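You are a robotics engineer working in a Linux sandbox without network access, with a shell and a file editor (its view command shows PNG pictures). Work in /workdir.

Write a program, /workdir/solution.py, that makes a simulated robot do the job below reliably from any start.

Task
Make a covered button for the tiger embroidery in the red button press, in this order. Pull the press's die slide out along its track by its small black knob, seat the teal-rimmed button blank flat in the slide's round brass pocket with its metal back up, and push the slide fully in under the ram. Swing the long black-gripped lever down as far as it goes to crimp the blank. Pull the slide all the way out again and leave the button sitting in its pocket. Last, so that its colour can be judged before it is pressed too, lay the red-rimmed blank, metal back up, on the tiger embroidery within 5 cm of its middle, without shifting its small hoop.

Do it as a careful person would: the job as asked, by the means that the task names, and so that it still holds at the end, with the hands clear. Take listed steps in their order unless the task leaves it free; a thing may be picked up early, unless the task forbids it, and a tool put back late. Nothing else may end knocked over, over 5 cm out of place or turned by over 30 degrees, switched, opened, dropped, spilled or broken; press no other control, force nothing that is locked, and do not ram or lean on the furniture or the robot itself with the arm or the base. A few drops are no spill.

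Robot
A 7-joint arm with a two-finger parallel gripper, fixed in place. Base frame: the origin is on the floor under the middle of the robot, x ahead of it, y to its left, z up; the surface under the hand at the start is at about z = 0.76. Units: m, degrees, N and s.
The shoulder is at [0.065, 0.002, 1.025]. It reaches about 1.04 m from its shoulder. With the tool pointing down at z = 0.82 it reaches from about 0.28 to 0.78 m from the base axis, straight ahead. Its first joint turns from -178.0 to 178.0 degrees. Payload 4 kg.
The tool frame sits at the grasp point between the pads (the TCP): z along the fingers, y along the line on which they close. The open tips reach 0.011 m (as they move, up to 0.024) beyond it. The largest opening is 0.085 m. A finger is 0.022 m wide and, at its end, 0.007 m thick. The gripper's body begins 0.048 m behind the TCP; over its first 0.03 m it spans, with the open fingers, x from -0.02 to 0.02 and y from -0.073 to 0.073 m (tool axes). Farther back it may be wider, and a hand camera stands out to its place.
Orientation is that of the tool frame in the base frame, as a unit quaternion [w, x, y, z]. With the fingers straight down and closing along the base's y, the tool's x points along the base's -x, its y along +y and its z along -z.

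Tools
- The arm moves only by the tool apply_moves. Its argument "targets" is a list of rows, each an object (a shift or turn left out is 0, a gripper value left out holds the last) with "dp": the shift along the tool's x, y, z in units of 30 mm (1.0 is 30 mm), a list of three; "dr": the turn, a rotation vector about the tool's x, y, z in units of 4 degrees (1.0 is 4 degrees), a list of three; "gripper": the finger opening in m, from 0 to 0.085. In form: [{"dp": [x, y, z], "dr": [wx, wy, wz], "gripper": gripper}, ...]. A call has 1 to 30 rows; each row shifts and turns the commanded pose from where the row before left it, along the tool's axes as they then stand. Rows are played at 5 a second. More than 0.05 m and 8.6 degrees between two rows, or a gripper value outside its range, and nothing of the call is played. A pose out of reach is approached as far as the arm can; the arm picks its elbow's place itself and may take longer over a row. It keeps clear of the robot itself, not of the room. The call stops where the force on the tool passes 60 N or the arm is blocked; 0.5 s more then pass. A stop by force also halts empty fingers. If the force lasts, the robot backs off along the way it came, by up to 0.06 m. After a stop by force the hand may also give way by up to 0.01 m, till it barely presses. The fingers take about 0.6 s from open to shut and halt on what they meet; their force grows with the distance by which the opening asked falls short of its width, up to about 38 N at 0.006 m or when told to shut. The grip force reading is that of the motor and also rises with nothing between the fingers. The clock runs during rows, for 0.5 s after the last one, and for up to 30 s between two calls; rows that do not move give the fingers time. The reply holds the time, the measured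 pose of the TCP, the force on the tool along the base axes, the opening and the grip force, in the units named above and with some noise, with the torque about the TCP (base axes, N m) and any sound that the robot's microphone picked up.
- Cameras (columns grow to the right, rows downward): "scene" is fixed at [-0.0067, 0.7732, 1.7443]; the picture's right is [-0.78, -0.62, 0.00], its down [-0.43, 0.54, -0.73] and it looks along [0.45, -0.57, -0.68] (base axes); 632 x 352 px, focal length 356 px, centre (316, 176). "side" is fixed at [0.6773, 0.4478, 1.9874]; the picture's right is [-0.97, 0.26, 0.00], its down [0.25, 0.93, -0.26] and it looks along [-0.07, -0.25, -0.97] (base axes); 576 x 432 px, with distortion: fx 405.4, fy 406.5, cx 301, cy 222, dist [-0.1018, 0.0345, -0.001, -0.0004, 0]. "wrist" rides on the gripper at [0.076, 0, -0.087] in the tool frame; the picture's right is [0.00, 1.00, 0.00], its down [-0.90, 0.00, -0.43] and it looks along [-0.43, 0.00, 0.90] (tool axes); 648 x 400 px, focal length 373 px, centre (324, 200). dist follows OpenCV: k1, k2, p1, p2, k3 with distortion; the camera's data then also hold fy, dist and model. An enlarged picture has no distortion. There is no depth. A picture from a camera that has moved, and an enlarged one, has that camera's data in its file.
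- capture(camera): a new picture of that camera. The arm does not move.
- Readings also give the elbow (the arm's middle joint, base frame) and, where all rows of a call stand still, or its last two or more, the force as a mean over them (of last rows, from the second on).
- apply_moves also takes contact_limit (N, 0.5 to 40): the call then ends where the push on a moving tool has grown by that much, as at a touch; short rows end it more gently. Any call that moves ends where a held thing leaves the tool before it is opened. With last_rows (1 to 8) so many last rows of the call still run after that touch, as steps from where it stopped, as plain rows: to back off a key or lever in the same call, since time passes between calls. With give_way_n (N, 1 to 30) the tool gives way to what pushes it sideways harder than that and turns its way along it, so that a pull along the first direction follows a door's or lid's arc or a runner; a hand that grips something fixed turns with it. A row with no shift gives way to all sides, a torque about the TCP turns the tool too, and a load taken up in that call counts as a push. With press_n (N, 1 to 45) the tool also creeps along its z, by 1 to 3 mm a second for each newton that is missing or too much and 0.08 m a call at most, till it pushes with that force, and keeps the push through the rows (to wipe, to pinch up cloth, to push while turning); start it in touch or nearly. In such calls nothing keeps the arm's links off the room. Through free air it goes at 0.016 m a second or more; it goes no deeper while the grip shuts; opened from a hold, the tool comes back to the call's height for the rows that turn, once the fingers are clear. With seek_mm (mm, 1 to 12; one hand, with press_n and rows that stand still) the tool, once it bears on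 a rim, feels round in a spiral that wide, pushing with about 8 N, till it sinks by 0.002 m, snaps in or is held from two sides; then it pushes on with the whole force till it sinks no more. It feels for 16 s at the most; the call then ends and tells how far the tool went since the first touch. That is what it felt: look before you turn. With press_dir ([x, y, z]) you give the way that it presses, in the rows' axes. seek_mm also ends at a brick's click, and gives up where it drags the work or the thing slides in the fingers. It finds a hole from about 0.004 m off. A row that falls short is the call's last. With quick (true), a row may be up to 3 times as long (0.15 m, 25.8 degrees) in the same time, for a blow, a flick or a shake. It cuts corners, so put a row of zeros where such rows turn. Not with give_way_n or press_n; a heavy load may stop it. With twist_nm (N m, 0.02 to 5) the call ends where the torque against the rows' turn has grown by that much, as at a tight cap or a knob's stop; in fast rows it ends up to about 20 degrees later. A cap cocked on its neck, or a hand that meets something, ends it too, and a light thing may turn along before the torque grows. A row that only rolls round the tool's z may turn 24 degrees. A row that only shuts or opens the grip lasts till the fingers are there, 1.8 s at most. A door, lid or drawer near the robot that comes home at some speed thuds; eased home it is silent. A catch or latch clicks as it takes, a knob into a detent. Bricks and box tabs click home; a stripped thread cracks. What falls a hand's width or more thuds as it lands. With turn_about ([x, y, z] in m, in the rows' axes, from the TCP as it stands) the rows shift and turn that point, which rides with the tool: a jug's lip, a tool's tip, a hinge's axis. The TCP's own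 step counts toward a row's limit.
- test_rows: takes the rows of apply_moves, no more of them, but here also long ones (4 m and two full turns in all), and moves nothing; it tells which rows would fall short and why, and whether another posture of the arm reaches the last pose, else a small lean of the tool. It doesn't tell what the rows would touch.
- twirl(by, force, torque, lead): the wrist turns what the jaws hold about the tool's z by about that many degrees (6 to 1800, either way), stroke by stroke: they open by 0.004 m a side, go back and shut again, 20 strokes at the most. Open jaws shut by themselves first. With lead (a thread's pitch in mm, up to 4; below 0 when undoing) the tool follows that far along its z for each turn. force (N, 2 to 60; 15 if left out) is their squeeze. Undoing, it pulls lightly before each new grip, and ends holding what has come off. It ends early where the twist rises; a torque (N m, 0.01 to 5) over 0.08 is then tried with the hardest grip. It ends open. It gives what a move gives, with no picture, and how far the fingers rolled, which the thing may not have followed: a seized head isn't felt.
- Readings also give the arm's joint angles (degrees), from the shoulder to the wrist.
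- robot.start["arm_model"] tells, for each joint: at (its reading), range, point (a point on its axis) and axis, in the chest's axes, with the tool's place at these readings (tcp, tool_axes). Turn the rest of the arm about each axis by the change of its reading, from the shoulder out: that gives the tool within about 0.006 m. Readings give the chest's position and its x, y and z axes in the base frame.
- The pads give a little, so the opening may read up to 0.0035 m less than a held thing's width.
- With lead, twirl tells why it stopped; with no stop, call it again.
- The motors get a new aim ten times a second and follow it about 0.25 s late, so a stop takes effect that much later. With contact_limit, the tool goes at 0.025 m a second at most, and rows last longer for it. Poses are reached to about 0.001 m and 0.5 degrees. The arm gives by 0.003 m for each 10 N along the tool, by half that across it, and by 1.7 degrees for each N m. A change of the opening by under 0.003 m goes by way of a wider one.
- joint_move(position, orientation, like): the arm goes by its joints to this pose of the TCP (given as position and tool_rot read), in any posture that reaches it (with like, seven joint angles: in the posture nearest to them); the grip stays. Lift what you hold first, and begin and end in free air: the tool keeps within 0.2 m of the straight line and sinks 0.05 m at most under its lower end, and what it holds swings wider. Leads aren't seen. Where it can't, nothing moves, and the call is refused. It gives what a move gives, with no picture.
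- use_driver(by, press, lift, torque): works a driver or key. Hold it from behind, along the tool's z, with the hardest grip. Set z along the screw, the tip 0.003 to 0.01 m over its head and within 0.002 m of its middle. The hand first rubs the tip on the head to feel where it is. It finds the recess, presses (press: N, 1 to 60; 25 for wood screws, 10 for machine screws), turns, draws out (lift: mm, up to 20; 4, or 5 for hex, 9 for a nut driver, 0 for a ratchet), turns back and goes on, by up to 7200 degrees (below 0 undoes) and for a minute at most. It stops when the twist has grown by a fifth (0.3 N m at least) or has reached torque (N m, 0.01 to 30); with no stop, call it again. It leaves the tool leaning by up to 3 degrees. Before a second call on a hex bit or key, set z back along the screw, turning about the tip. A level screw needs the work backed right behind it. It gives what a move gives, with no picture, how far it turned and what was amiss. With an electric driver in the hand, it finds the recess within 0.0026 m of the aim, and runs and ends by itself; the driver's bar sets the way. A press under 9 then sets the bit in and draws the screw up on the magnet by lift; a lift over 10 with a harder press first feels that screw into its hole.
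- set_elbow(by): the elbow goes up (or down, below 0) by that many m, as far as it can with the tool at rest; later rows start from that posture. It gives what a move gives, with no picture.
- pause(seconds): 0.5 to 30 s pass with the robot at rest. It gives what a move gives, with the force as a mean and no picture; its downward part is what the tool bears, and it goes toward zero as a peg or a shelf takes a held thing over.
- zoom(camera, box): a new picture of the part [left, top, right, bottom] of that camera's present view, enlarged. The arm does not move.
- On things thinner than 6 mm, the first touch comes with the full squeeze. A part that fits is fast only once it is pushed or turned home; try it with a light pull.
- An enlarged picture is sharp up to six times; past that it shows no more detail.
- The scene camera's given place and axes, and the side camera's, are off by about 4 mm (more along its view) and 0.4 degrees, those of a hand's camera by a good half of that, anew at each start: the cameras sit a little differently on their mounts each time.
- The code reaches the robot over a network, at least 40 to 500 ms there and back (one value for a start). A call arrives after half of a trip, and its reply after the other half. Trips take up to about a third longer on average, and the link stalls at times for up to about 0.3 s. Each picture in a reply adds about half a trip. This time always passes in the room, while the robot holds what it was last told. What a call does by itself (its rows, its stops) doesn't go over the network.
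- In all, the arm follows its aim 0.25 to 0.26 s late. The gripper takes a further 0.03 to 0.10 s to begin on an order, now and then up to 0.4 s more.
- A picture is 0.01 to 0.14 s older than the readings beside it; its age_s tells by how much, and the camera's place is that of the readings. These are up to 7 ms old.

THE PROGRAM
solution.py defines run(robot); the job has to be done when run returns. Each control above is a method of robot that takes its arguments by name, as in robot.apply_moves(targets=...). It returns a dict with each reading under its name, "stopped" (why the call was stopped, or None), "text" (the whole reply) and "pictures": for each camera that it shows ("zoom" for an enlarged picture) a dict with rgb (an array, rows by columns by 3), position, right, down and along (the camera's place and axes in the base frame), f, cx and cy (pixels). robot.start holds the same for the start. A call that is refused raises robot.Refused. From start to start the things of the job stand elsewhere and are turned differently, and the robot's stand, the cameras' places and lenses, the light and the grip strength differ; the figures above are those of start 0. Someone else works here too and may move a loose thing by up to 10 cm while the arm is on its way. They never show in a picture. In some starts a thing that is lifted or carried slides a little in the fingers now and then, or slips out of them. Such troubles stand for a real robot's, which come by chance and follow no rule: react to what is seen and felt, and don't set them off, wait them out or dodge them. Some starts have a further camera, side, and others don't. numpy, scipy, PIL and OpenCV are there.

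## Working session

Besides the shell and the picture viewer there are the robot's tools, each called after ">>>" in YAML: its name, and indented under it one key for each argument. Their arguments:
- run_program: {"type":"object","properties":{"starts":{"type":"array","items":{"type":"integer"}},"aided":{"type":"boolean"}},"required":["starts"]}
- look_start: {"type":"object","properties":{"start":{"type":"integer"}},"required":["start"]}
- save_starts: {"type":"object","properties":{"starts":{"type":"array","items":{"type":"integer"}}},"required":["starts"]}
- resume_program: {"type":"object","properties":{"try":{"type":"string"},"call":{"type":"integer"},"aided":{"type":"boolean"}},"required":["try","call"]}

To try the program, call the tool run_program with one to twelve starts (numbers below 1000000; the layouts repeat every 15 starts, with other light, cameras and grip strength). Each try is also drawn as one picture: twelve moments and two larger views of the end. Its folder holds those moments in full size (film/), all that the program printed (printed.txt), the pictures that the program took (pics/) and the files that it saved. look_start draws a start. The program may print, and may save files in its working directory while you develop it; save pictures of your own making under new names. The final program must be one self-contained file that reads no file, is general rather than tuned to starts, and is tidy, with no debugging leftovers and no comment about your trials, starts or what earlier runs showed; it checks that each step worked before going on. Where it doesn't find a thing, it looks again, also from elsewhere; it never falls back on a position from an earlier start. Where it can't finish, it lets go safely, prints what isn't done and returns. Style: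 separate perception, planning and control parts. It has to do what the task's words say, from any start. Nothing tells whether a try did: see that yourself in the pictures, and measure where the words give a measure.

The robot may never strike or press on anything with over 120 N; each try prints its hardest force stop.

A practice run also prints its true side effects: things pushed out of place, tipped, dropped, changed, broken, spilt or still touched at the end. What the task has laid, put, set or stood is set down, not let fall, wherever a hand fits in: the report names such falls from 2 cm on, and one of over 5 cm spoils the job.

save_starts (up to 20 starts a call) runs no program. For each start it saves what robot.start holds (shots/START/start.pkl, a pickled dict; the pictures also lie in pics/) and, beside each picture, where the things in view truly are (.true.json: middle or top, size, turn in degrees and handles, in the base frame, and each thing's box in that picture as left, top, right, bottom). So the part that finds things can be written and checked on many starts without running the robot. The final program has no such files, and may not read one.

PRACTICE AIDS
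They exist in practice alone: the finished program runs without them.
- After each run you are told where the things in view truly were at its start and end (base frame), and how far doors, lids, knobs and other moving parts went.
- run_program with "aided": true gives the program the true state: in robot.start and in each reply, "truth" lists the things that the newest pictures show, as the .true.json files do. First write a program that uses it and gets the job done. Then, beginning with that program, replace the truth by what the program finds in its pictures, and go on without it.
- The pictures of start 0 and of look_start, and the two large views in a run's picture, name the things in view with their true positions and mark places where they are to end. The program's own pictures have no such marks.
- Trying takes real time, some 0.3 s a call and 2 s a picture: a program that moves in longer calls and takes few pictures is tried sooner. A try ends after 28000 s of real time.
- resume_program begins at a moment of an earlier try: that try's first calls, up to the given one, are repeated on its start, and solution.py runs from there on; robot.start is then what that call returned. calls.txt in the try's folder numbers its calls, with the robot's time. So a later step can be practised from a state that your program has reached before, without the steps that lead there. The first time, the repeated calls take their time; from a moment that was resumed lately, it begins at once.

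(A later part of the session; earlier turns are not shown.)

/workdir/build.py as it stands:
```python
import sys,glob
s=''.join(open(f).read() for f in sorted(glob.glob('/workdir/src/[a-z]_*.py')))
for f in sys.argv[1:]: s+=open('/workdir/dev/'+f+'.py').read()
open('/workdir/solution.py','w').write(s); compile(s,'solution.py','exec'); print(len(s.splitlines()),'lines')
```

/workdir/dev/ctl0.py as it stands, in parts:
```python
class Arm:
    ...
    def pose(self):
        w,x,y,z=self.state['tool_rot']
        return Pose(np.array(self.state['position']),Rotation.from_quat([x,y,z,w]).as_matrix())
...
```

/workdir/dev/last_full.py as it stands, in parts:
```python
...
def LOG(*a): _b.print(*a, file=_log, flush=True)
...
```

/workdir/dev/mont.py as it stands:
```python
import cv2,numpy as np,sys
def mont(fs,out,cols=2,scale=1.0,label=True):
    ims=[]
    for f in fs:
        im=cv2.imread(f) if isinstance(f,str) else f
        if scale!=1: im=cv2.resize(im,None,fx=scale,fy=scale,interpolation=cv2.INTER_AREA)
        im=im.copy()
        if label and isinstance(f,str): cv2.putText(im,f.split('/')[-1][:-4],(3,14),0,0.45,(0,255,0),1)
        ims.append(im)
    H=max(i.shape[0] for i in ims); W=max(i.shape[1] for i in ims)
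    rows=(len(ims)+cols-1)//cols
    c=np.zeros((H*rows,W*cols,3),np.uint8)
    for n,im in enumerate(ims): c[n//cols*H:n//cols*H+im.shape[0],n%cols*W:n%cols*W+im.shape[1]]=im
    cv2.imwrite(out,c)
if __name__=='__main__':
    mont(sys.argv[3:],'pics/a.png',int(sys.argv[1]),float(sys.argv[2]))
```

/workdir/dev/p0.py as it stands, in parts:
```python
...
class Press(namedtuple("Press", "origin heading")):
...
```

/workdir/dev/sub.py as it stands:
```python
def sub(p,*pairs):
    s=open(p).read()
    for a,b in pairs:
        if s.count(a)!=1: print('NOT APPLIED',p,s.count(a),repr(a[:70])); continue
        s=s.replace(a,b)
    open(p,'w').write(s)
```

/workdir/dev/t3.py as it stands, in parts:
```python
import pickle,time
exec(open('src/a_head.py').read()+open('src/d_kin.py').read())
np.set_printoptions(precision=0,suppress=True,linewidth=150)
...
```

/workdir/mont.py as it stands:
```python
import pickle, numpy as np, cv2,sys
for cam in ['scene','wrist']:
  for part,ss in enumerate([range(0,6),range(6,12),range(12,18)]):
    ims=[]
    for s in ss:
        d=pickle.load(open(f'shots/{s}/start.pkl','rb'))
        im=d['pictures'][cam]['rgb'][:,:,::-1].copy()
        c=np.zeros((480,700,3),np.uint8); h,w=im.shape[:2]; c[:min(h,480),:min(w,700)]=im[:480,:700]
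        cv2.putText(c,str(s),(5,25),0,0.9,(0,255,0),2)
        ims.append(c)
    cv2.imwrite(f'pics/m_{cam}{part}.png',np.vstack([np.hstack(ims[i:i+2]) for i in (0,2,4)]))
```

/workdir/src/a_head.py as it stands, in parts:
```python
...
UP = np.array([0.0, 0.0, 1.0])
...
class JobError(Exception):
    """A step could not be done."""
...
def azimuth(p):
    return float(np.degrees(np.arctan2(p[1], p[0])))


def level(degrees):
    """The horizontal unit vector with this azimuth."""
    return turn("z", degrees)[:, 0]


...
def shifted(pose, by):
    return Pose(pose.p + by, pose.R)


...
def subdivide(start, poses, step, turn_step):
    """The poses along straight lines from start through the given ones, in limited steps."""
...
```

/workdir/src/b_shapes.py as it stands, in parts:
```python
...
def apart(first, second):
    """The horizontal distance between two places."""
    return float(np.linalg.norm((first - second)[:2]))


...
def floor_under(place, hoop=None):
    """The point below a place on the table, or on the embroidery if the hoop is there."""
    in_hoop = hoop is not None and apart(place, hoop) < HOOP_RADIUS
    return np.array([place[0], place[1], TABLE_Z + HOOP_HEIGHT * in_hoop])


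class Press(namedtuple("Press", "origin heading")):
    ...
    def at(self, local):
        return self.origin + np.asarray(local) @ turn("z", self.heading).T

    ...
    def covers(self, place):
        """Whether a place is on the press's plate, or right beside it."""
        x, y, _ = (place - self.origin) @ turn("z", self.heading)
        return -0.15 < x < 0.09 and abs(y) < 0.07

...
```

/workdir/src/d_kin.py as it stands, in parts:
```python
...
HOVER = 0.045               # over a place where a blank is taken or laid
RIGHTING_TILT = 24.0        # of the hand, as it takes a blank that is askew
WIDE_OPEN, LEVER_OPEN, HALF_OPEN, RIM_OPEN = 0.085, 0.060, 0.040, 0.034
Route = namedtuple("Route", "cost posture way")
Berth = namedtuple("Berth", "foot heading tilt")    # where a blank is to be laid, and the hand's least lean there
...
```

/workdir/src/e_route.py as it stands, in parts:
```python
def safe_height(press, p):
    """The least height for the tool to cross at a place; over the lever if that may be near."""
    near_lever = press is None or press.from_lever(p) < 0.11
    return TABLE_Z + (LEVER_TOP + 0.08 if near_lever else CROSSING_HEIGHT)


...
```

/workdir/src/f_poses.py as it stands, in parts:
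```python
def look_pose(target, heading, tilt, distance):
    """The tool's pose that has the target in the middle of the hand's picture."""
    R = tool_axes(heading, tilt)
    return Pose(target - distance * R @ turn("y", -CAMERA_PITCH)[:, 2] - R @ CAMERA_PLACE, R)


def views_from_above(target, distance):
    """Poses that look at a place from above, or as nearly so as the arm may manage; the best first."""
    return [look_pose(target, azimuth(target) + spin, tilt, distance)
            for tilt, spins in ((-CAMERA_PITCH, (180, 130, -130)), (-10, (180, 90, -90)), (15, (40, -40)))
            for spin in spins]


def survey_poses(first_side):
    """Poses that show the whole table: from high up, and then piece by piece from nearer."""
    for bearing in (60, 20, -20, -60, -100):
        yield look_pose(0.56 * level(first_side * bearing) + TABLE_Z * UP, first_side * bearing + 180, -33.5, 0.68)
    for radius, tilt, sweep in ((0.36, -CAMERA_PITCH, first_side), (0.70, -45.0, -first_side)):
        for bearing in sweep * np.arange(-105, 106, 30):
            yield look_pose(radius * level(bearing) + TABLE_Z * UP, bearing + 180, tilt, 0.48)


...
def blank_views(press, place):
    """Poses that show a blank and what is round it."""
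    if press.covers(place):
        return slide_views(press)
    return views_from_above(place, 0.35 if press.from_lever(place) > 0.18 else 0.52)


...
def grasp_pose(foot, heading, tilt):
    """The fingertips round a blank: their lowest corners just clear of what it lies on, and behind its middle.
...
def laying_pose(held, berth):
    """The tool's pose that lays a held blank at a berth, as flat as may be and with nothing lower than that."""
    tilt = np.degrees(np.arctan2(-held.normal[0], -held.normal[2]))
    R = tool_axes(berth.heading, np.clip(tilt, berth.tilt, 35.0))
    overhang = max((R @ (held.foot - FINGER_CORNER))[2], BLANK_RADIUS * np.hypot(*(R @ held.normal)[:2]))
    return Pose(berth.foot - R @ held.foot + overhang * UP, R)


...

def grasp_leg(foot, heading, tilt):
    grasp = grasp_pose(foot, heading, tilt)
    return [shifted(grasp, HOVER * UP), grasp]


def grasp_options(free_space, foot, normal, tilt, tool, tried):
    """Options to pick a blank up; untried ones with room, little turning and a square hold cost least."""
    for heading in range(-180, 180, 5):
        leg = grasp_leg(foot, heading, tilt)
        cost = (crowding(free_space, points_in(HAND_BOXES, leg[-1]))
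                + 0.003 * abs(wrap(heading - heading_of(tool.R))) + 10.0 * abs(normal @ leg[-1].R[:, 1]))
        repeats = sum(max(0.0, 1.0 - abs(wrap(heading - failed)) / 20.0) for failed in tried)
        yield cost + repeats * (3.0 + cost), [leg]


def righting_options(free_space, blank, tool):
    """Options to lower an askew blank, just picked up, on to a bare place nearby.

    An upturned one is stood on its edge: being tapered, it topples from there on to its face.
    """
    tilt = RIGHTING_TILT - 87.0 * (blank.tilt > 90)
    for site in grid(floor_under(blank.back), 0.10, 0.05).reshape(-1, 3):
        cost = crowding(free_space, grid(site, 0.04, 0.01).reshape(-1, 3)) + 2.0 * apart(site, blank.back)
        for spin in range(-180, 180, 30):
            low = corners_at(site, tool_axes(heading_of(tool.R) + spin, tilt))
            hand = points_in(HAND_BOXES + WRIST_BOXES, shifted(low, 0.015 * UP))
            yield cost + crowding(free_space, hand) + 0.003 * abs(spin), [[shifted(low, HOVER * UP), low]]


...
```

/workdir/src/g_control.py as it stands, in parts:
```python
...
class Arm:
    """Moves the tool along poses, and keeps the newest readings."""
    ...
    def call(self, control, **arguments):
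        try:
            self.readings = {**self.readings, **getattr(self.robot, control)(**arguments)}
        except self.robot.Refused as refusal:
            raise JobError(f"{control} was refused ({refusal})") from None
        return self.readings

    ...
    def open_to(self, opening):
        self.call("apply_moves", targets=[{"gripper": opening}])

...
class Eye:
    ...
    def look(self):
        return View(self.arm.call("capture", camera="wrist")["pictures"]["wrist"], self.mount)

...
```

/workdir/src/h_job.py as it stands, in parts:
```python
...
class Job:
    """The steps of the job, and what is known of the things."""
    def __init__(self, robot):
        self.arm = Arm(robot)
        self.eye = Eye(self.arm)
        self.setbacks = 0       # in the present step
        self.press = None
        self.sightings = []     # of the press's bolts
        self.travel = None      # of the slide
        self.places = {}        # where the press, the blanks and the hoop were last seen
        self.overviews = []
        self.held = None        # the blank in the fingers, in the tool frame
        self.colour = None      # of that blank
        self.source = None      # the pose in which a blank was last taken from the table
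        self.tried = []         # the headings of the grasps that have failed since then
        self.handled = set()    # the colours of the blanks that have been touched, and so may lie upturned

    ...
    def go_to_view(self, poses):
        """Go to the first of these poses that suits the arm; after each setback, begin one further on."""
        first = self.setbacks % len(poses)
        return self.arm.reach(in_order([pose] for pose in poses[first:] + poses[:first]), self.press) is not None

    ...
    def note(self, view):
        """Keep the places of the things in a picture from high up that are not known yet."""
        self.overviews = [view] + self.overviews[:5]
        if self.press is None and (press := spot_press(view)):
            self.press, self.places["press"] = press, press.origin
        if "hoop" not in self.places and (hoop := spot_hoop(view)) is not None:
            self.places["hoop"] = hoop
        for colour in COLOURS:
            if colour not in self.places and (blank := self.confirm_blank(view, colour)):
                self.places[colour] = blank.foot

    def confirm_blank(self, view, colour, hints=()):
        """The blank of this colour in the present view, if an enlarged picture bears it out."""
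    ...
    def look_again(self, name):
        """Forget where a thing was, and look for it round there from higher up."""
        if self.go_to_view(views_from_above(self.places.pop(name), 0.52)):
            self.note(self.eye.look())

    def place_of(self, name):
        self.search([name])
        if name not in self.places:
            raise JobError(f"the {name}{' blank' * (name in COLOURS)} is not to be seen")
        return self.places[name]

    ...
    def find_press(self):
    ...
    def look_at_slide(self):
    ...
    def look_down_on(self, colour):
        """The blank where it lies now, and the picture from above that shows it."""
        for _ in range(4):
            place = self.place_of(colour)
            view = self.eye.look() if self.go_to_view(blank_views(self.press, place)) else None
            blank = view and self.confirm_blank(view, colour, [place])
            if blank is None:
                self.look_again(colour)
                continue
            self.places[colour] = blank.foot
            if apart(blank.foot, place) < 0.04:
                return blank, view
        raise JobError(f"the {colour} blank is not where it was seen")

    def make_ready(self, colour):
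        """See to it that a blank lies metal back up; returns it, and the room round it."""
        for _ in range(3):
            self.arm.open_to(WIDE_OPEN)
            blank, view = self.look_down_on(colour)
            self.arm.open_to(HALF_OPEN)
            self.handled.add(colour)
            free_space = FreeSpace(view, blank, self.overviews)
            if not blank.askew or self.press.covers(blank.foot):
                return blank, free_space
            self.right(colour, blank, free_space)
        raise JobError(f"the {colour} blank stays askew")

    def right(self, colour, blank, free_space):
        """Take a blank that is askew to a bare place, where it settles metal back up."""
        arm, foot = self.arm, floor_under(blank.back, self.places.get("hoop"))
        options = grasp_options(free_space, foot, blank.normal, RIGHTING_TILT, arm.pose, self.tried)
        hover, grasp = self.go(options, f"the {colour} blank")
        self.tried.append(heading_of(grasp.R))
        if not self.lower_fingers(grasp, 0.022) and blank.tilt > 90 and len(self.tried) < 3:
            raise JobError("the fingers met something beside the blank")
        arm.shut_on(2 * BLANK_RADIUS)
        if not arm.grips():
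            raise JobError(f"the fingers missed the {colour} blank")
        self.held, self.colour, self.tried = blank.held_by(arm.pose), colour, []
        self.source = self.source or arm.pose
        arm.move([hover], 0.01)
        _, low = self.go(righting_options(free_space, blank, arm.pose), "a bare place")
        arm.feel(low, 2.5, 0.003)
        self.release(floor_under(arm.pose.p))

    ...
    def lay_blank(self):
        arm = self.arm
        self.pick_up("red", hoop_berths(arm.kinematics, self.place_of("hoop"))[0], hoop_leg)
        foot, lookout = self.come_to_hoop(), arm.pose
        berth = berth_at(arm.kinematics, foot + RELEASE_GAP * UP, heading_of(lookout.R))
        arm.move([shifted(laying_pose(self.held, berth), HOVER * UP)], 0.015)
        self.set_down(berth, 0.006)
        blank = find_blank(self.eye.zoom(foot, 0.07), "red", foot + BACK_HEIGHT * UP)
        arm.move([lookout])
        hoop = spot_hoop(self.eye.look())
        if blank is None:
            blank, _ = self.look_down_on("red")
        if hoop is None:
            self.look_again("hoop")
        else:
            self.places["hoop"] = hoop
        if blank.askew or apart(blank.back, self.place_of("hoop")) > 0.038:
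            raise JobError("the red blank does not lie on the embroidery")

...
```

View /workdir/pics/a.png

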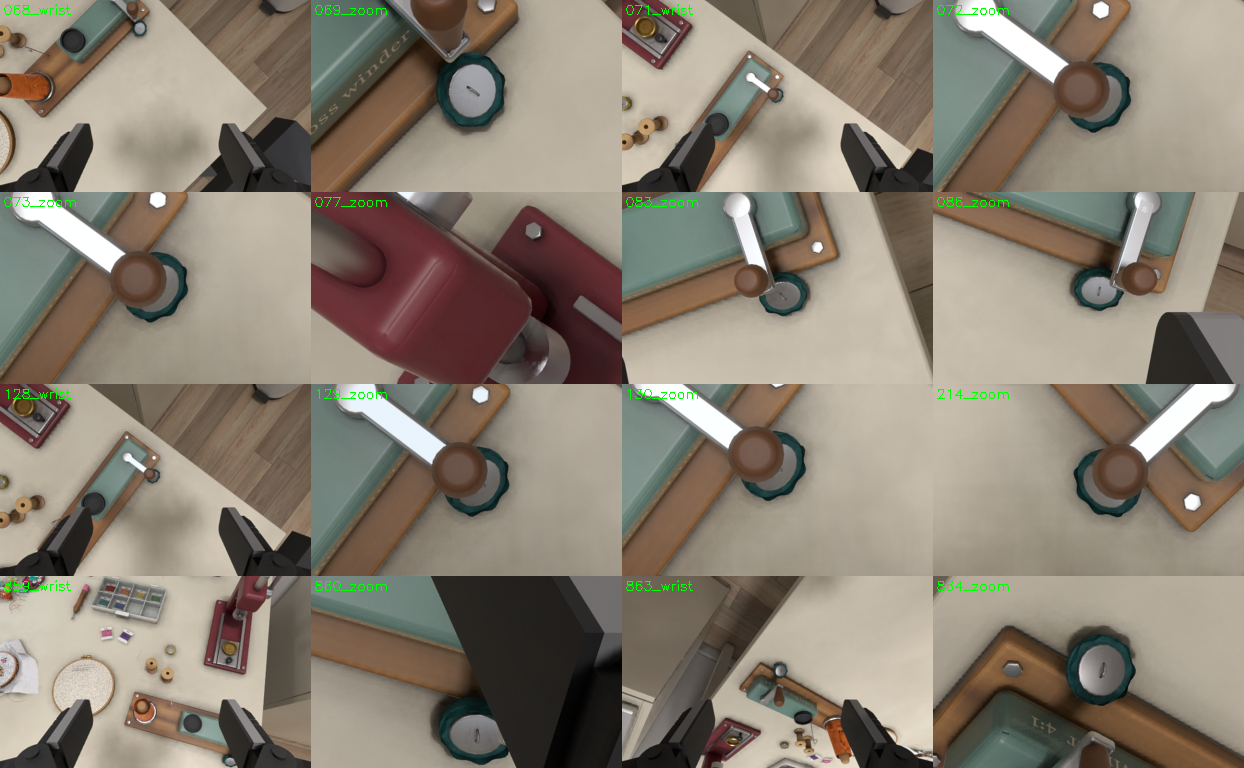

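```bash
cd /workdir && S=dev/s2102/pics; python3 dev/mont.py 3 0.6 $S/856_wrist.png $S/863_wrist.png $S/880_wrist.png $S/881_zoom.png $S/885_zoom.png $S/892_zoom.png; for n in 863_wrist 864_zoom 880_wrist 885_zoom 892_zoom; do cat $S/$n.json; echo; done; sed -n '48,58p;808,845p' runs/037_start2102/calls.txt | tr '\n' ';'; cat dev/resume.py
```

```text
{"position": [0.3345, -0.1667, 1.0353], "right": [-0.5955, 0.8034, -0.0003], "down": [0.6111, 0.4532, 0.649], "along": [0.5215, 0.3863, -0.7608], "f": 372.8, "cx": 324.0, "cy": 200.0, "age_s": 0.041}
{"position": [0.3346, -0.1666, 1.0353], "right": [-0.5959, 0.803, -0.0003], "down": [0.611, 0.4536, 0.6488], "along": [0.5211, 0.3864, -0.761], "f": 1754.1, "cx": 321.6, "cy": 207.1, "age_s": 0.037}
{"position": [0.2422, -0.1352, 1.0257], "right": [-0.6786, 0.7346, 0.0004], "down": [0.5567, 0.5139, 0.6528], "along": [0.4793, 0.4431, -0.7576], "f": 372.8, "cx": 324.0, "cy": 200.0, "age_s": 0.038}
{"position": [0.3131, -0.0462, 0.897], "right": [-0.419, 0.9079, 0.0061], "down": [0.6924, 0.3153, 0.6491], "along": [0.5874, 0.2762, -0.7607], "f": 1072.7, "cx": 334.1, "cy": 256.1, "age_s": 0.015}
{"position": [0.3138, -0.0466, 0.8513], "right": [-0.4177, 0.9085, -0.0062], "down": [0.6886, 0.3211, 0.6503], "along": [0.5928, 0.2673, -0.7597], "f": 1264.6, "cx": 322.3, "cy": -8.6, "age_s": 0.047}
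48 94.8 s apply_moves;49 96.0 s apply_moves;50 97.7 s apply_moves;51 99.0 s apply_moves;52 101.8 s apply_moves;53 102.0 s capture;54 102.4 s zoom;55 105.2 s apply_moves;56 105.4 s capture;57 105.8 s zoom;58 106.1 s zoom;808 1447.2 s apply_moves;809 1448.8 s apply_moves;810 1455.7 s apply_moves;811 1461.2 s apply_moves;812 1464.9 s apply_moves;813 1465.9 s apply_moves;814 1467.6 s apply_moves;815 1468.8 s apply_moves;816 1471.9 s apply_moves;817 1472.0 s capture;818 1472.5 s zoom;819 1473.9 s apply_moves;820 1481.7 s apply_moves;821 1488.3 s apply_moves;822 1488.5 s zoom;823 1489.5 s apply_moves;824 1491.5 s apply_moves;825 1492.4 s apply_moves;826 1493.2 s apply_moves;827 1494.9 s apply_moves;828 1496.5 s apply_moves;829 1496.7 s zoom;830 1498.6 s apply_moves;831 1501.7 s apply_moves;832 1504.1 s apply_moves;833 1504.2 s capture;834 1504.5 s zoom;835 1506.3 s apply_moves;836 1506.5 s zoom;837 1507.9 s apply_moves;838 1508.0 s zoom;839 1511.3 s apply_moves;840 1512.3 s apply_moves;841 1514.0 s apply_moves;842 1514.1 s zoom;843 1516.8 s apply_moves;844 1521.1 s joint_move;845 1523.7 s apply_moves;
# ---- resume support ----
MODEL0={'arm_model': {'at': [107.38, -28.06, 68.73, 81.29, 27.39, 107.53, 147.67], 'range': [[-175.0, 175.0], [-126.0, 126.0], [-175.0, 175.0], [2.0, 145.0], [-175.0, 175.0], [-117.0, 117.0], [-175.0, 175.0]], 'point': [[0.06, 0.0, -0.1284], [0.0651, 0.0016, 0.0], [0.1008, -0.0909, 0.1856], [0.1266, -0.1811, 0.3741], [0.2908, -0.0706, 0.4399], [0.376, -0.0165, 0.4719], [0.3761, -0.0163, 0.3045]], 'axis': [[0.0, 0.0, 1.0], [-0.9543, -0.2988, 0.0], [-0.1406, 0.4489, -0.8824], [-0.5919, 0.6764, 0.4384], [-0.8058, -0.5092, -0.3023], [-0.5341, 0.8454, -0.0002], [-0.001, -0.0004, 1.0]], 'slides': [False, False, False, False, False, False, False], 'tcp': [0.3763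, -0.0163, 0.1624], 'tool_axes': [[-1.0, 0.0008, -0.001], [0.0008, 1.0, 0.0004], [0.001, 0.0004, -1.0]]}, 'chest position': [0.0001, -0.0001, 1.0248], 'chest axes': [[1.0, 0.0, 0.0], [0.0, 1.0, 0.0], [0.0, 0.0, 1.0]]}

_K = Kinematics.__init__
Kinematics.__init__ = lambda self, start: _K(self, start if 'arm_model' in start else MODEL0)
def truth(job, name): return [t for t in job.arm.readings['truth'] if t['name'] == name]
```

View /workdir/pics/a.png

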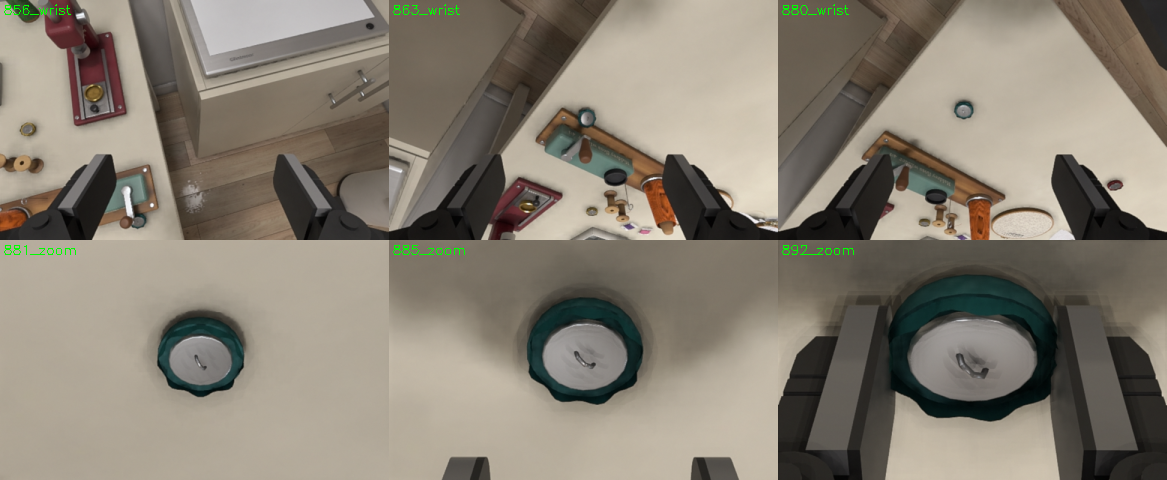

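```bash
cd /workdir && cp -r src dev/src_v035 && PYTHONPATH=dev python3 - <<'E'
from sub import sub
sub('src/d_kin.py',
('''RIGHTING_TILT = 24.0        # of the hand, as it takes a blank that is askew
''','''RIGHTING_TILT = 24.0        # of the hand, as it takes a blank that is askew
MOST_TILT = 35.0            # beyond that its camera comes too near the table
'''))
sub('src/f_poses.py',
('''def survey_poses(first_side):''','''def views_from_sides(press, target):
    """Poses that look at a place aslant from several sides, and so under whatever overhangs it."""
    poses = [look_pose(target, azimuth(target) + spin, 5, 0.42) for spin in (20, -60, 90, 180)]
    return [pose for pose in poses if pose.p[2] > safe_height(press, pose.p)]


def survey_poses(first_side):'''),
('np.clip(tilt, berth.tilt, 35.0)','np.clip(tilt, berth.tilt, MOST_TILT)'),
('''def grasp_leg(foot, heading, tilt):
    grasp = grasp_pose(foot, heading, tilt)
    return [shifted(grasp, HOVER * UP), grasp]


def grasp_options(free_space, foot, normal, tilt, tool, tried):''','''def grasp_leg(foot, heading, tilt, overhung=False):
    """The way down to a blank; on a slant if something overhangs it."""
    grasp = grasp_pose(foot, heading, tilt)
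    return [shifted(grasp, HOVER * (UP - overhung * level(heading))), grasp]


def grasp_options(free_space, foot, normal, tilt, tool, tried, overhung=False):'''),
('''        leg = grasp_leg(foot, heading, tilt)
        cost =''','''        leg = grasp_leg(foot, heading, tilt, overhung)
        cost ='''),
('''def righting_options(free_space, blank, tool):
    """Options to lower an askew blank, just picked up, on to a bare place nearby.
''','''def righting_options(free_space, blank, tool, tilt):
    """Options to lower a blank, just picked up with a tilt, on to a bare place nearby.
'''),
('''    tilt = RIGHTING_TILT - 87.0 * (blank.tilt > 90)
''','''    tilt -= 87.0 * (blank.tilt > 90)
'''))
sub('src/h_job.py',
('''        self.overviews = []
''','''        self.fresh = {}         # the blanks that the present search for them has shown
        self.overviews = []
'''),
('''                self.places[colour] = blank.foot

    def confirm_blank''','''                self.places[colour], self.fresh[colour] = blank.foot, blank

    def confirm_blank'''),
('''        """Forget where a thing was, and look for it round there from higher up."""
        if self.go_to_view(views_from_above(self.places.pop(name), 0.52)):
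            self.note(self.eye.look())
''','''        """Forget where a thing was, and look for it round there: from higher up, and then from the sides."""
        place = self.places.pop(name)
        for poses in [views_from_above(place, 0.52), *([pose] for pose in views_from_sides(self.press, place))]:
            if name not in self.places and self.go_to_view(poses):
                self.note(self.eye.look())
'''),
('''        """The blank where it lies now, and the picture from above that shows it."""
        for _ in range(4):
            place = self.place_of(colour)
            view = self.eye.look() if self.go_to_view(blank_views(self.press, place)) else None
            blank = view and self.confirm_blank(view, colour, [place])
            if blank is None:
                self.look_again(colour)
                continue
            self.places[colour] = blank.foot
            if apart(blank.foot, place) < 0.04:
                return blank, view
''','''        """The blank where it lies now, a picture of that place from above, and whether something overhangs it."""
        self.fresh = {}
        for _ in range(4):
            place = self.place_of(colour)
            view = self.eye.look() if self.go_to_view(blank_views(self.press, place)) else None
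            blank = view and self.confirm_blank(view, colour, [place])
            if blank:
                self.places[colour], self.fresh[colour] = blank.foot, blank
                if apart(blank.foot, place) < 0.04:
                    return blank, view, False
                self.note(view)
            elif view and colour in self.fresh:
                return self.fresh[colour], view, True
            else:
                self.look_again(colour)
'''),
('''        """See to it that a blank lies metal back up; returns it, and the room round it."""''',
 '''        """See to it that a blank lies in the open, metal back up; returns it, and the room round it."""'''),
('''            blank, view = self.look_down_on(colour)
''','''            blank, view, overhung = self.look_down_on(colour)
'''),
('''            if not blank.askew or self.press.covers(blank.foot):
                return blank, free_space
            self.right(colour, blank, free_space)
''','''            if not (blank.askew or overhung) or self.press.covers(blank.foot):
                return blank, free_space
            self.bring_out(colour, blank, free_space, overhung)
'''),
('''    def right(self, colour, blank, free_space):
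        """Take a blank that is askew to a bare place, where it settles metal back up."""
        arm, foot = self.arm, floor_under(blank.back, self.places.get("hoop"))
        options = grasp_options(free_space, foot, blank.normal, RIGHTING_TILT, arm.pose, self.tried)
''','''    def bring_out(self, colour, blank, free_space, overhung):
        """Take a blank that is askew or overhung to a bare place, where it settles metal back up."""
        arm, foot = self.arm, floor_under(blank.back, self.places.get("hoop"))
        tilt = MOST_TILT if overhung else RIGHTING_TILT
        options = grasp_options(free_space, foot, blank.normal, tilt, arm.pose, self.tried, overhung)
'''),
('righting_options(free_space, blank, arm.pose)','righting_options(free_space, blank, arm.pose, tilt)'),
('blank, _ = self.look_down_on("red")','blank = self.look_down_on("red")[0]'))
E
cat > dev/r2102.py <<'E'

# ---- resume just after the slip: the press is found again, then the teal blank is sought at the place of the slip ----
def _steps(self):
    slip = floor_under(self.arm.pose.p)
    def prepare():
        self.arm.open_to(HALF_OPEN); self.places['teal'] = slip + OFFSET; self.handled.add('teal')
        self.find_press(); self.look_at_slide()
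    return [('prepare', prepare), ('seat', self.seat_blank)]
Job.steps = _steps
OFFSET = np.zeros(3)
E
sed -n 44,53p runs/037_start2102/calls.txt; python3 build.py hooks resume r2102
```

```text
44 88.1 s apply_moves
45 89.9 s apply_moves
46 90.1 s zoom
47 91.9 s apply_moves
48 94.8 s apply_moves
49 96.0 s apply_moves
50 97.7 s apply_moves
51 99.0 s apply_moves
52 101.8 s apply_moves
53 102.0 s capture
1506 lines
```

>>> resume_program:
  try: "037_start2102"
  call: 53
  aided: true

```text
start 2102: the program ran to its end; ended at 211 s after 70 calls; force stops 0; side effects: press lever was not taken as far as it goes; picture: runs/038_start2102/film.png
truly, at the start (base frame, m): die slide middle [0.849, 0.01, 0.78], slid to 0.0 (shut 0.0, open 0.08); button blank middle [0.338, 0.043, 0.767], turned -32.0 degrees; press die top [0.86, 0.01, 0.784], turned -90.0 degrees; press lever middle [0.887, -0.024, 0.984], turned to -0.0 degrees (shut 0.0, open 90.0); button blank middle [0.342, 0.348, 0.767], turned 7.0 degrees; tiger embroidery hoop middle [0.563, 0.591, 0.767], turned 91.0 degrees; winder crank middle [0.534, -0.03, 0.823], turned to 0.0 degrees (shut 0.0, open 360.0)
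truly, at the end (base frame, m): die slide middle [0.769, 0.01, 0.78], slid to 0.08 (shut 0.0, open 0.08); button blank middle [0.512, -0.031, 0.772], turned 19.0 degrees; press die top [0.78, 0.01, 0.784], turned -90.0 degrees; press lever middle [0.887, -0.024, 0.984], turned to -0.0 degrees (shut 0.0, open 90.0); button blank middle [0.342, 0.348, 0.767], turned 7.0 degrees; tiger embroidery hoop middle [0.563, 0.591, 0.767], turned 91.0 degrees
truly, parts that move: die slide slides from 0 (shut) to 80 (open) mm: 0 at the start, 0 to 80 on the way, 80 at the end; press lever turns from 0 (shut) to 90 (open) degrees: -0 at the start, -0 to -0 on the way, -0 at the end; winder crank turns from 0 (shut) to 360 (open) degrees: 0 at the start, 0 to 0 on the way, 0 at the end; winder chuck turns from 0 (shut) to 360 (open) degrees: 0 at the start, 0 to 0 on the way, 0 at the end; press ram slides from -1 (shut) to 31 (open) mm: 0 at the start, 0 to 0 on the way, 0 at the end; bobbin box lid turns from 0 (shut) to 100 (open) degrees: -0 at the start, -0 to -0 on the way, -0 at the end
Setback (prepare): too few of the press's bolts are to be seen.
Setback (prepare): too few of the press's bolts are to be seen.
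Setback (prepare): too few of the press's bolts are to be seen.
Setback (prepare): too few of the press's bolts are to be seen.
Setback (prepare): too few of the press's bolts are to be seen.
Setback (prepare): too few of the press's bolts are to be seen.
Setback (prepare): too few of the press's bolts are to be seen.
Setback (prepare): too few of the press's bolts are to be seen.
Not done: prepare.
Not done: seat.
```

```bash
cd /workdir && cat > dev/r2102.py <<'E'

# ---- resume just after the slip: the press is known roughly, and the teal blank is sought at the place of the slip ----
def _steps(self):
    slip = floor_under(self.arm.pose.p)
    def prepare():
        self.arm.open_to(HALF_OPEN); self.places['teal'] = slip if PLACE is None else np.array(PLACE); self.handled.add('teal')
        self.press = Press(np.array([0.86, 0.01, 0.76]), 0.0); self.places['press'] = self.press.origin
        self.find_press(); self.look_at_slide()
    return [('prepare', prepare), ('seat', self.seat_blank)]
Job.steps = _steps
def match_press(*a): return None
PLACE = [0.50, -0.02, 0.76]
E
python3 build.py hooks resume r2102
```

```text
1508 lines
```

>>> resume_program:
  try: "037_start2102"
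  call: 53
  aided: true

```text
start 2102: the program ran to its end; ended at 309 s after 100 calls; force stops 0; side effects: press lever was not taken as far as it goes; picture: runs/039_start2102/film.png
truly, at the start (base frame, m): die slide middle [0.849, 0.01, 0.78], slid to 0.0 (shut 0.0, open 0.08); button blank middle [0.338, 0.043, 0.767], turned -32.0 degrees; press die top [0.86, 0.01, 0.784], turned -90.0 degrees; press lever middle [0.887, -0.024, 0.984], turned to -0.0 degrees (shut 0.0, open 90.0); button blank middle [0.342, 0.348, 0.767], turned 7.0 degrees; tiger embroidery hoop middle [0.563, 0.591, 0.767], turned 91.0 degrees; winder crank middle [0.534, -0.03, 0.823], turned to 0.0 degrees (shut 0.0, open 360.0)
truly, at the end (base frame, m): die slide middle [0.769, 0.01, 0.78], slid to 0.08 (shut 0.0, open 0.08); button blank middle [0.779, 0.01, 0.793], turned -63.0 degrees; press die top [0.78, 0.01, 0.784], turned -90.0 degrees; press lever middle [0.887, -0.024, 0.984], turned to -0.0 degrees (shut 0.0, open 90.0); button blank middle [0.342, 0.348, 0.767], turned 7.0 degrees; tiger embroidery hoop middle [0.563, 0.591, 0.767], turned 91.0 degrees; press ram middle [0.86, 0.01, 0.874], slid to 0.0 (shut -0.001, open 0.031); winder chuck middle [0.565, 0.07, 0.806], turned to 0.0 degrees (shut 0.0, open 360.0); winder crank middle [0.534, -0.03, 0.823], turned to 0.0 degrees (shut 0.0, open 360.0); empty spool middle [0.665, 0.15, 0.78], turned -90.0 degrees; button blank middle [0.745, 0.16, 0.767], turned -10.0 degrees; empty spool middle [0.68, 0.195, 0.78], turned -90.0 degrees; floss cone middle [0.565, 0.18, 0.824], turned -90.0 degrees; floss bobbin middle [0.755, 0.295, 0.763], turned -105.0 degrees; floss bobbin middle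 [0.903, 0.245, 0.767], turned -87.0 degrees; floss bobbin middle [0.75, 0.35, 0.763], turned -65.0 degrees
truly, parts that move: die slide slides from 0 (shut) to 80 (open) mm: 0 at the start, 0 to 80 on the way, 80 at the end; press lever turns from 0 (shut) to 90 (open) degrees: -0 at the start, -0 to -0 on the way, -0 at the end; winder crank turns from 0 (shut) to 360 (open) degrees: 0 at the start, 0 to 0 on the way, 0 at the end; winder chuck turns from 0 (shut) to 360 (open) degrees: 0 at the start, 0 to 0 on the way, 0 at the end; press ram slides from -1 (shut) to 31 (open) mm: 0 at the start, 0 to 0 on the way, 0 at the end
```

```bash
cd /workdir && sed -n '/Done: prepare/,$p' runs/039_start2102/log.txt | grep -v "spot_faces\|truth" | cut -c1-170 | head -75
```

```text
>> Done: prepare.
       berth_at Berth[779.6   9.8 785.1] 0 10
 35 161.9 apply_m {'n': 1, 'g': 0.085} [750.5   0.6 913.7] F [-0.2, -0.6, 0.2] o 0.0848 0.0 
       route ('cost 0.00', None, 'option', [0], 'heading 178') 0.0s q [   6.3   52.    18.6   51.3  -18.    69.  -160.7]
 36 168.6 apply_m {'n': 30} [494.7 -17.  991.5] F [-0.1, -0.6, -0.9] o 0.0848 0.0 
 37 170.0 apply_m {'n': 4} [468.5 -18.2 998.3] F [0.2, 0.8, 1.0] o 0.0848 0.2 
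 38 170.0 capture {} [468.5 -18.2 998.3] F [0.2, 0.8, 1.0] o 0.0848 0.2 
       spot_blanks teal [[514.1 -31.  769. ]]
 39 170.0 zoom {'box': [263, 139, 404, 226]} [468.5 -18.2 998.3] F [0.2, 0.8, 1.0] o 0.0848 0.2 
       find_blank teal None
 40 170.0 zoom {'box': [253, 156, 391, 241]} [468.5 -18.2 998.3] F [0.2, 0.8, 1.0] o 0.0848 0.2 
       find_blank teal None
       route ('cost 0.00', None, 'option', [0], 'heading 178') 0.0s q [-12.1   1.6  -9.6 120.6   0.7  32.3  -0.4]
 41 173.7 apply_m {'n': 10} [ 468.8  -18.1 1169. ] F [0.0, -0.2, 0.2] o 0.0848 0.0 
 42 173.7 capture {} [ 468.8  -18.1 1169. ] F [0.0, -0.2, 0.2] o 0.0848 0.0 
       spot_blanks teal [[514.9 -31.  769. ]]
 43 173.7 zoom {'box': [276, 154, 384, 220]} [ 468.8  -18.1 1169. ] F [0.0, -0.2, 0.2] o 0.0848 0.0 
       find_blank teal None
       route ('cost 0.00', None, 'option', [0], 'heading 18') 0.0s q [-17.9  -5.  -13.4  94.   -2.   65.4   2.3]
 44 180.7 apply_m {'n': 26} [ 376.6  -60.3 1042.1] F [1.3, 0.2, -0.2] o 0.0848 0.1 
 45 180.7 capture {} [ 376.6  -60.3 1042.1] F [1.3, 0.2, -0.2] o 0.0848 0.1 
       spot_blanks teal []
       route ('cost 0.00', None, 'option', [0], 'heading -62') 0.0s q [ -19.8   -0.1   -5.8  107.7   -3.3   67.9 -146.9]
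 46 188.1 apply_m {'n': 30} [ 422.4   52.2 1041.3] F [0.2, 0.3, 0.5] o 0.0848 0.1 
 47 191.1 apply_m {'n': 12} [ 439.7   94.4 1040.5] F [0.2, -0.3, 0.3] o 0.0848 0.0 
 48 191.1 capture {} [ 439.7   94.4 1040.5] F [0.2, -0.3, 0.3] o 0.0848 0.0 
       spot_blanks teal [[513.5 -31.2 769. ]]
 49 191.1 zoom {'box': [272, 177, 387, 248]} [ 439.7   94.4 1040.5] F [0.2, -0.3, 0.3] o 0.0848 0.0 
       find_blank teal Blank[511.6 -33.  769.4] tilt 39.3
       grounded Blank[509.8 -29.8 775. ] tilt 39.3
       route ('cost 0.00', None, 'option', [0], 'heading 177') 0.0s q [-20.1  18.  -50.6  93.4  19.8  76.1  83.3]
 50 197.9 apply_m {'n': 26} [ 484.4  -27.5 1006.9] F [0.8, -0.4, 0.2] o 0.0848 0.0 
 51 197.9 capture {} [ 484.4  -27.5 1006.9] F [0.8, -0.4, 0.2] o 0.0848 0.0 
       spot_blanks teal [[514.2 -31.2 769. ]]
 52 197.9 zoom {'box': [257, 156, 395, 241]} [ 484.4  -27.5 1006.9] F [0.8, -0.4, 0.2] o 0.0848 0.0 
       find_blank teal None
 53 197.9 zoom {'box': [256, 155, 394, 240]} [ 484.4  -27.5 1006.9] F [0.8, -0.4, 0.2] o 0.0848 0.0 
       find_blank teal None
 54 200.2 apply_m {'n': 1, 'g': 0.04} [ 484.5  -27.4 1006.9] F [0.5, -0.6, 0.4] o 0.0406 0.1 
       costs -180:59.2 -165:69.5 -150:82.9 -135:101.7 -119:114.7 -105:115.9 -89:114.8 -75:96.0 -59:70.4 -45:40.1 -30:18.5 -15:6.6 0:1.9 15:6.2 30:15.8 45:31.5 59:54.6 75:
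       route ('cost 3.24', array([-55.1,  40.1, -97.4,  83.2,  40.4, 100. , 153.8]), 'option', [38], 'heading 10') 2.3s q [-31.1   4.1 -28.1 116.6   2.8  34.5  -1.7]
 55 205.4 apply_m {'n': 10} [ 449.2  -25.4 1100.1] F [-0.4, -0.5, 0.3] o 0.0406 0.0 
 56 213.6 joint_m {} [ 448.3  -38.6 1100.7] F [0.1, -0.3, 0.2] o 0.0406 0.0 
 57 216.8 apply_m {'n': 12} [453.2 -40.6 829.9] F [-0.2, -1.3, 0.4] o 0.0406 0.1 
 58 219.7 apply_m {'contact_limit': 4, 'n': 11} [499.1 -30.7 809.1] F [-0.4, 0.3, 0.2] o 0.0406 0.2 
 59 220.5 apply_m {'n': 1} [499.1 -31.4 809.2] F [0.1, 0.4, -1.2] o 0.0406 0.0 
 60 221.4 apply_m {'n': 1} [499.  -31.7 808.2] F [0.5, -0.3, 0.0] o 0.0406 0.1 
 61 224.0 apply_m {'contact_limit': 3, 'n': 8} [499.7 -30.6 786.1] F [0.0, -0.4, 0.4] o 0.0406 0.0 stopped in row 8: TOUCH's line, as far alo
 62 225.4 apply_m {'n': 3, 'g': 0.0} [499.6 -31.9 786.8] F [-1.3, -1.8, 3.5] o 0.0286 35.3 
 63 227.5 apply_m {'n': 7} [455.2 -39.3 830.7] F [0.0, 0.0, 0.5] o 0.0286 35.3 
       route ('cost 1.12', array([  3.2,  10.5,   0.1,  84.8,  -0. ,  84.7, 126.7]), 'option', [100], 'heading -50') 3.8s q [-65.1  60.7 -78.4 144.1 121.5  50.8  92.4]
 64 234.6 apply_m {'n': 12} [ 447.1  -38.6 1099.1] F [0.2, -0.1, -0.8] o 0.0286 35.1 
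 65 241.9 joint_m {} [ 449.5   22.7 1100.3] F [-0.3, -0.3, 0.7] o 0.0286 35.1 
 66 245.0 apply_m {'n': 12} [457.2  23.9 829.5] F [-0.4, 0.0, -0.5] o 0.0286 35.4 
 67 249.0 apply_m {'contact_limit': 2.5, 'n': 15} [456.7  24.1 787.1] F [0.1, 0.3, 0.5] o 0.0286 34.8 stopped in row 15: TOUCH's line, as far al
 68 250.0 apply_m {'n': 1, 'g': 0.04} [456.8  24.1 787.1] F [-0.4, 0.4, 0.4] o 0.04 0.1 
 69 251.7 apply_m {'n': 5} [456.2  24.1 831.7] F [-0.2, -0.1, -0.3] o 0.04 0.1 
 70 252.9 apply_m {'n': 1, 'g': 0.085} [456.3  24.1 831.7] F [0.7, -0.1, 0.7] o 0.0853 0.1 
       route ('cost 0.00', None, 'option', [0], 'heading -177') 0.0s q [ 39.9  31.9  14.3 129.5  68.2  28.6  38. ]
 71 259.2 apply_m {'n': 28} [426.9  23.1 998.9] F [0.1, -1.1, 0.6] o 0.0853 0.0 
 72 259.2 capture {} [426.9  23.1 998.9] F [0.1, -1.1, 0.6] o 0.0853 0.0 
       spot_blanks teal [[468.9  11.2 769. ]]
 73 259.2 zoom {'box': [267, 145, 409, 232]} [426.9  23.1 998.9] F [0.1, -1.1, 0.6] o 0.0853 0.0 
       find_blank teal Blank[469.1  10.3 764. ] tilt 3.6
       grounded Blank[468.9  10.6 769. ] tilt 0.0
 74 261.1 apply_m {'n': 1, 'g': 0.04} [427.   23.1 998.8] F [-0.5, -0.3, 0.0] o 0.0395 0.2 
       costs -180:5.0 -165:6.3 -150:9.7 -135:11.4 -119:12.2 -105:11.5 -89:9.4 -75:6.4 -59:3.4 -45:1.5 -30:0.8 -15:0.5 0:0.5 15:0.5 30:0.7 45:1.9 59:3.4 75:6.1 90:7.7 105:
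       route ('cost 0.02', None, 'option', [42], 'heading 30') 2.4s q [ 12.8  -4.8   8.5 126.8   2.2  32.3  -2.8]
 75 270.0 apply_m {'n': 28} [466.    7.7 831.4] F [-0.5, -0.4, -0.4] o 0.0395 0.1 
 76 270.0 zoom {'box': [213, 115, 437, 253]} [466.    7.7 831.4] F [-0.5, -0.4, -0.4] o 0.0395 0.1 
       find_blank teal Blank[468.6  10.  768.9] tilt 0.5
       grounded Blank[468.6   9.9 769. ] tilt 0.0
 77 271.2 apply_m {'n': 1, 'g': 0.04} [465.8   8.3 831.5] F [-0.2, -0.1, -0.2] o 0.0395 0.0 
 78 273.2 apply_m {'contact_limit': 4, 'n': 7} [467.5   9.2 798.9] F [0.5, 0.2, -0.5] o 0.0395 0.0 
 79 274.1 apply_m {'n': 1} [466.2   9.2 800.3] F [-0.3, -0.2, 0.0] o 0.0395 0.1 
```

```bash
cd /workdir && cat > dev/winder.py <<'E'

# ---- forced releases over the winder; the job ends once the teal blank is seated ----
_steps0 = Job.steps
Job.steps = lambda self: _steps0(self)[:3]
_pick = Job.pick_up
_state = {'left': 2, 'armed': None, 'rng': None}
def _pick_and_arm(self, colour, berth, onward):
    _state['rng'] = _state['rng'] or np.random.default_rng(int(self.arm.readings['time'] * 10))
    _pick(self, colour, berth, onward)
    if _state['left']:
        _state['left'] -= 1; _state['armed'] = self.press
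Job.pick_up = _pick_and_arm
_move = Arm.move
def _dropping(self, poses, step=0.03, **k):
    press = _state['armed']
    if press and len(poses) >= 9:
        _state['armed'] = None
        x = -0.295 + _state['rng'].uniform(-0.075, 0.05); y = _state['rng'].uniform(-0.06, 0.12)
        way = subdivide(self.pose, poses, 0.01, 7.0)
        near = min(range(1, len(way)), key=lambda i: apart(way[i].p, press.at([x, y, 0])) + 5 * max(0, 0.925 - way[i].p[2]))
        _move(self, way[:near:3] + [way[near]], 0.04)
        self.open_to(0.04); self.call('pause', seconds=1)
        LOG('   FORCED DROP'); raise JobError('forced')
    return _move(self, poses, step, **k)
Arm.move = _dropping
_print = print
def print(*a):
    if 'forced' in a[0]: LOG('>>', *a)
    else: _print(*a)
E
python3 build.py hooks winder
```

```text
1518 lines
```

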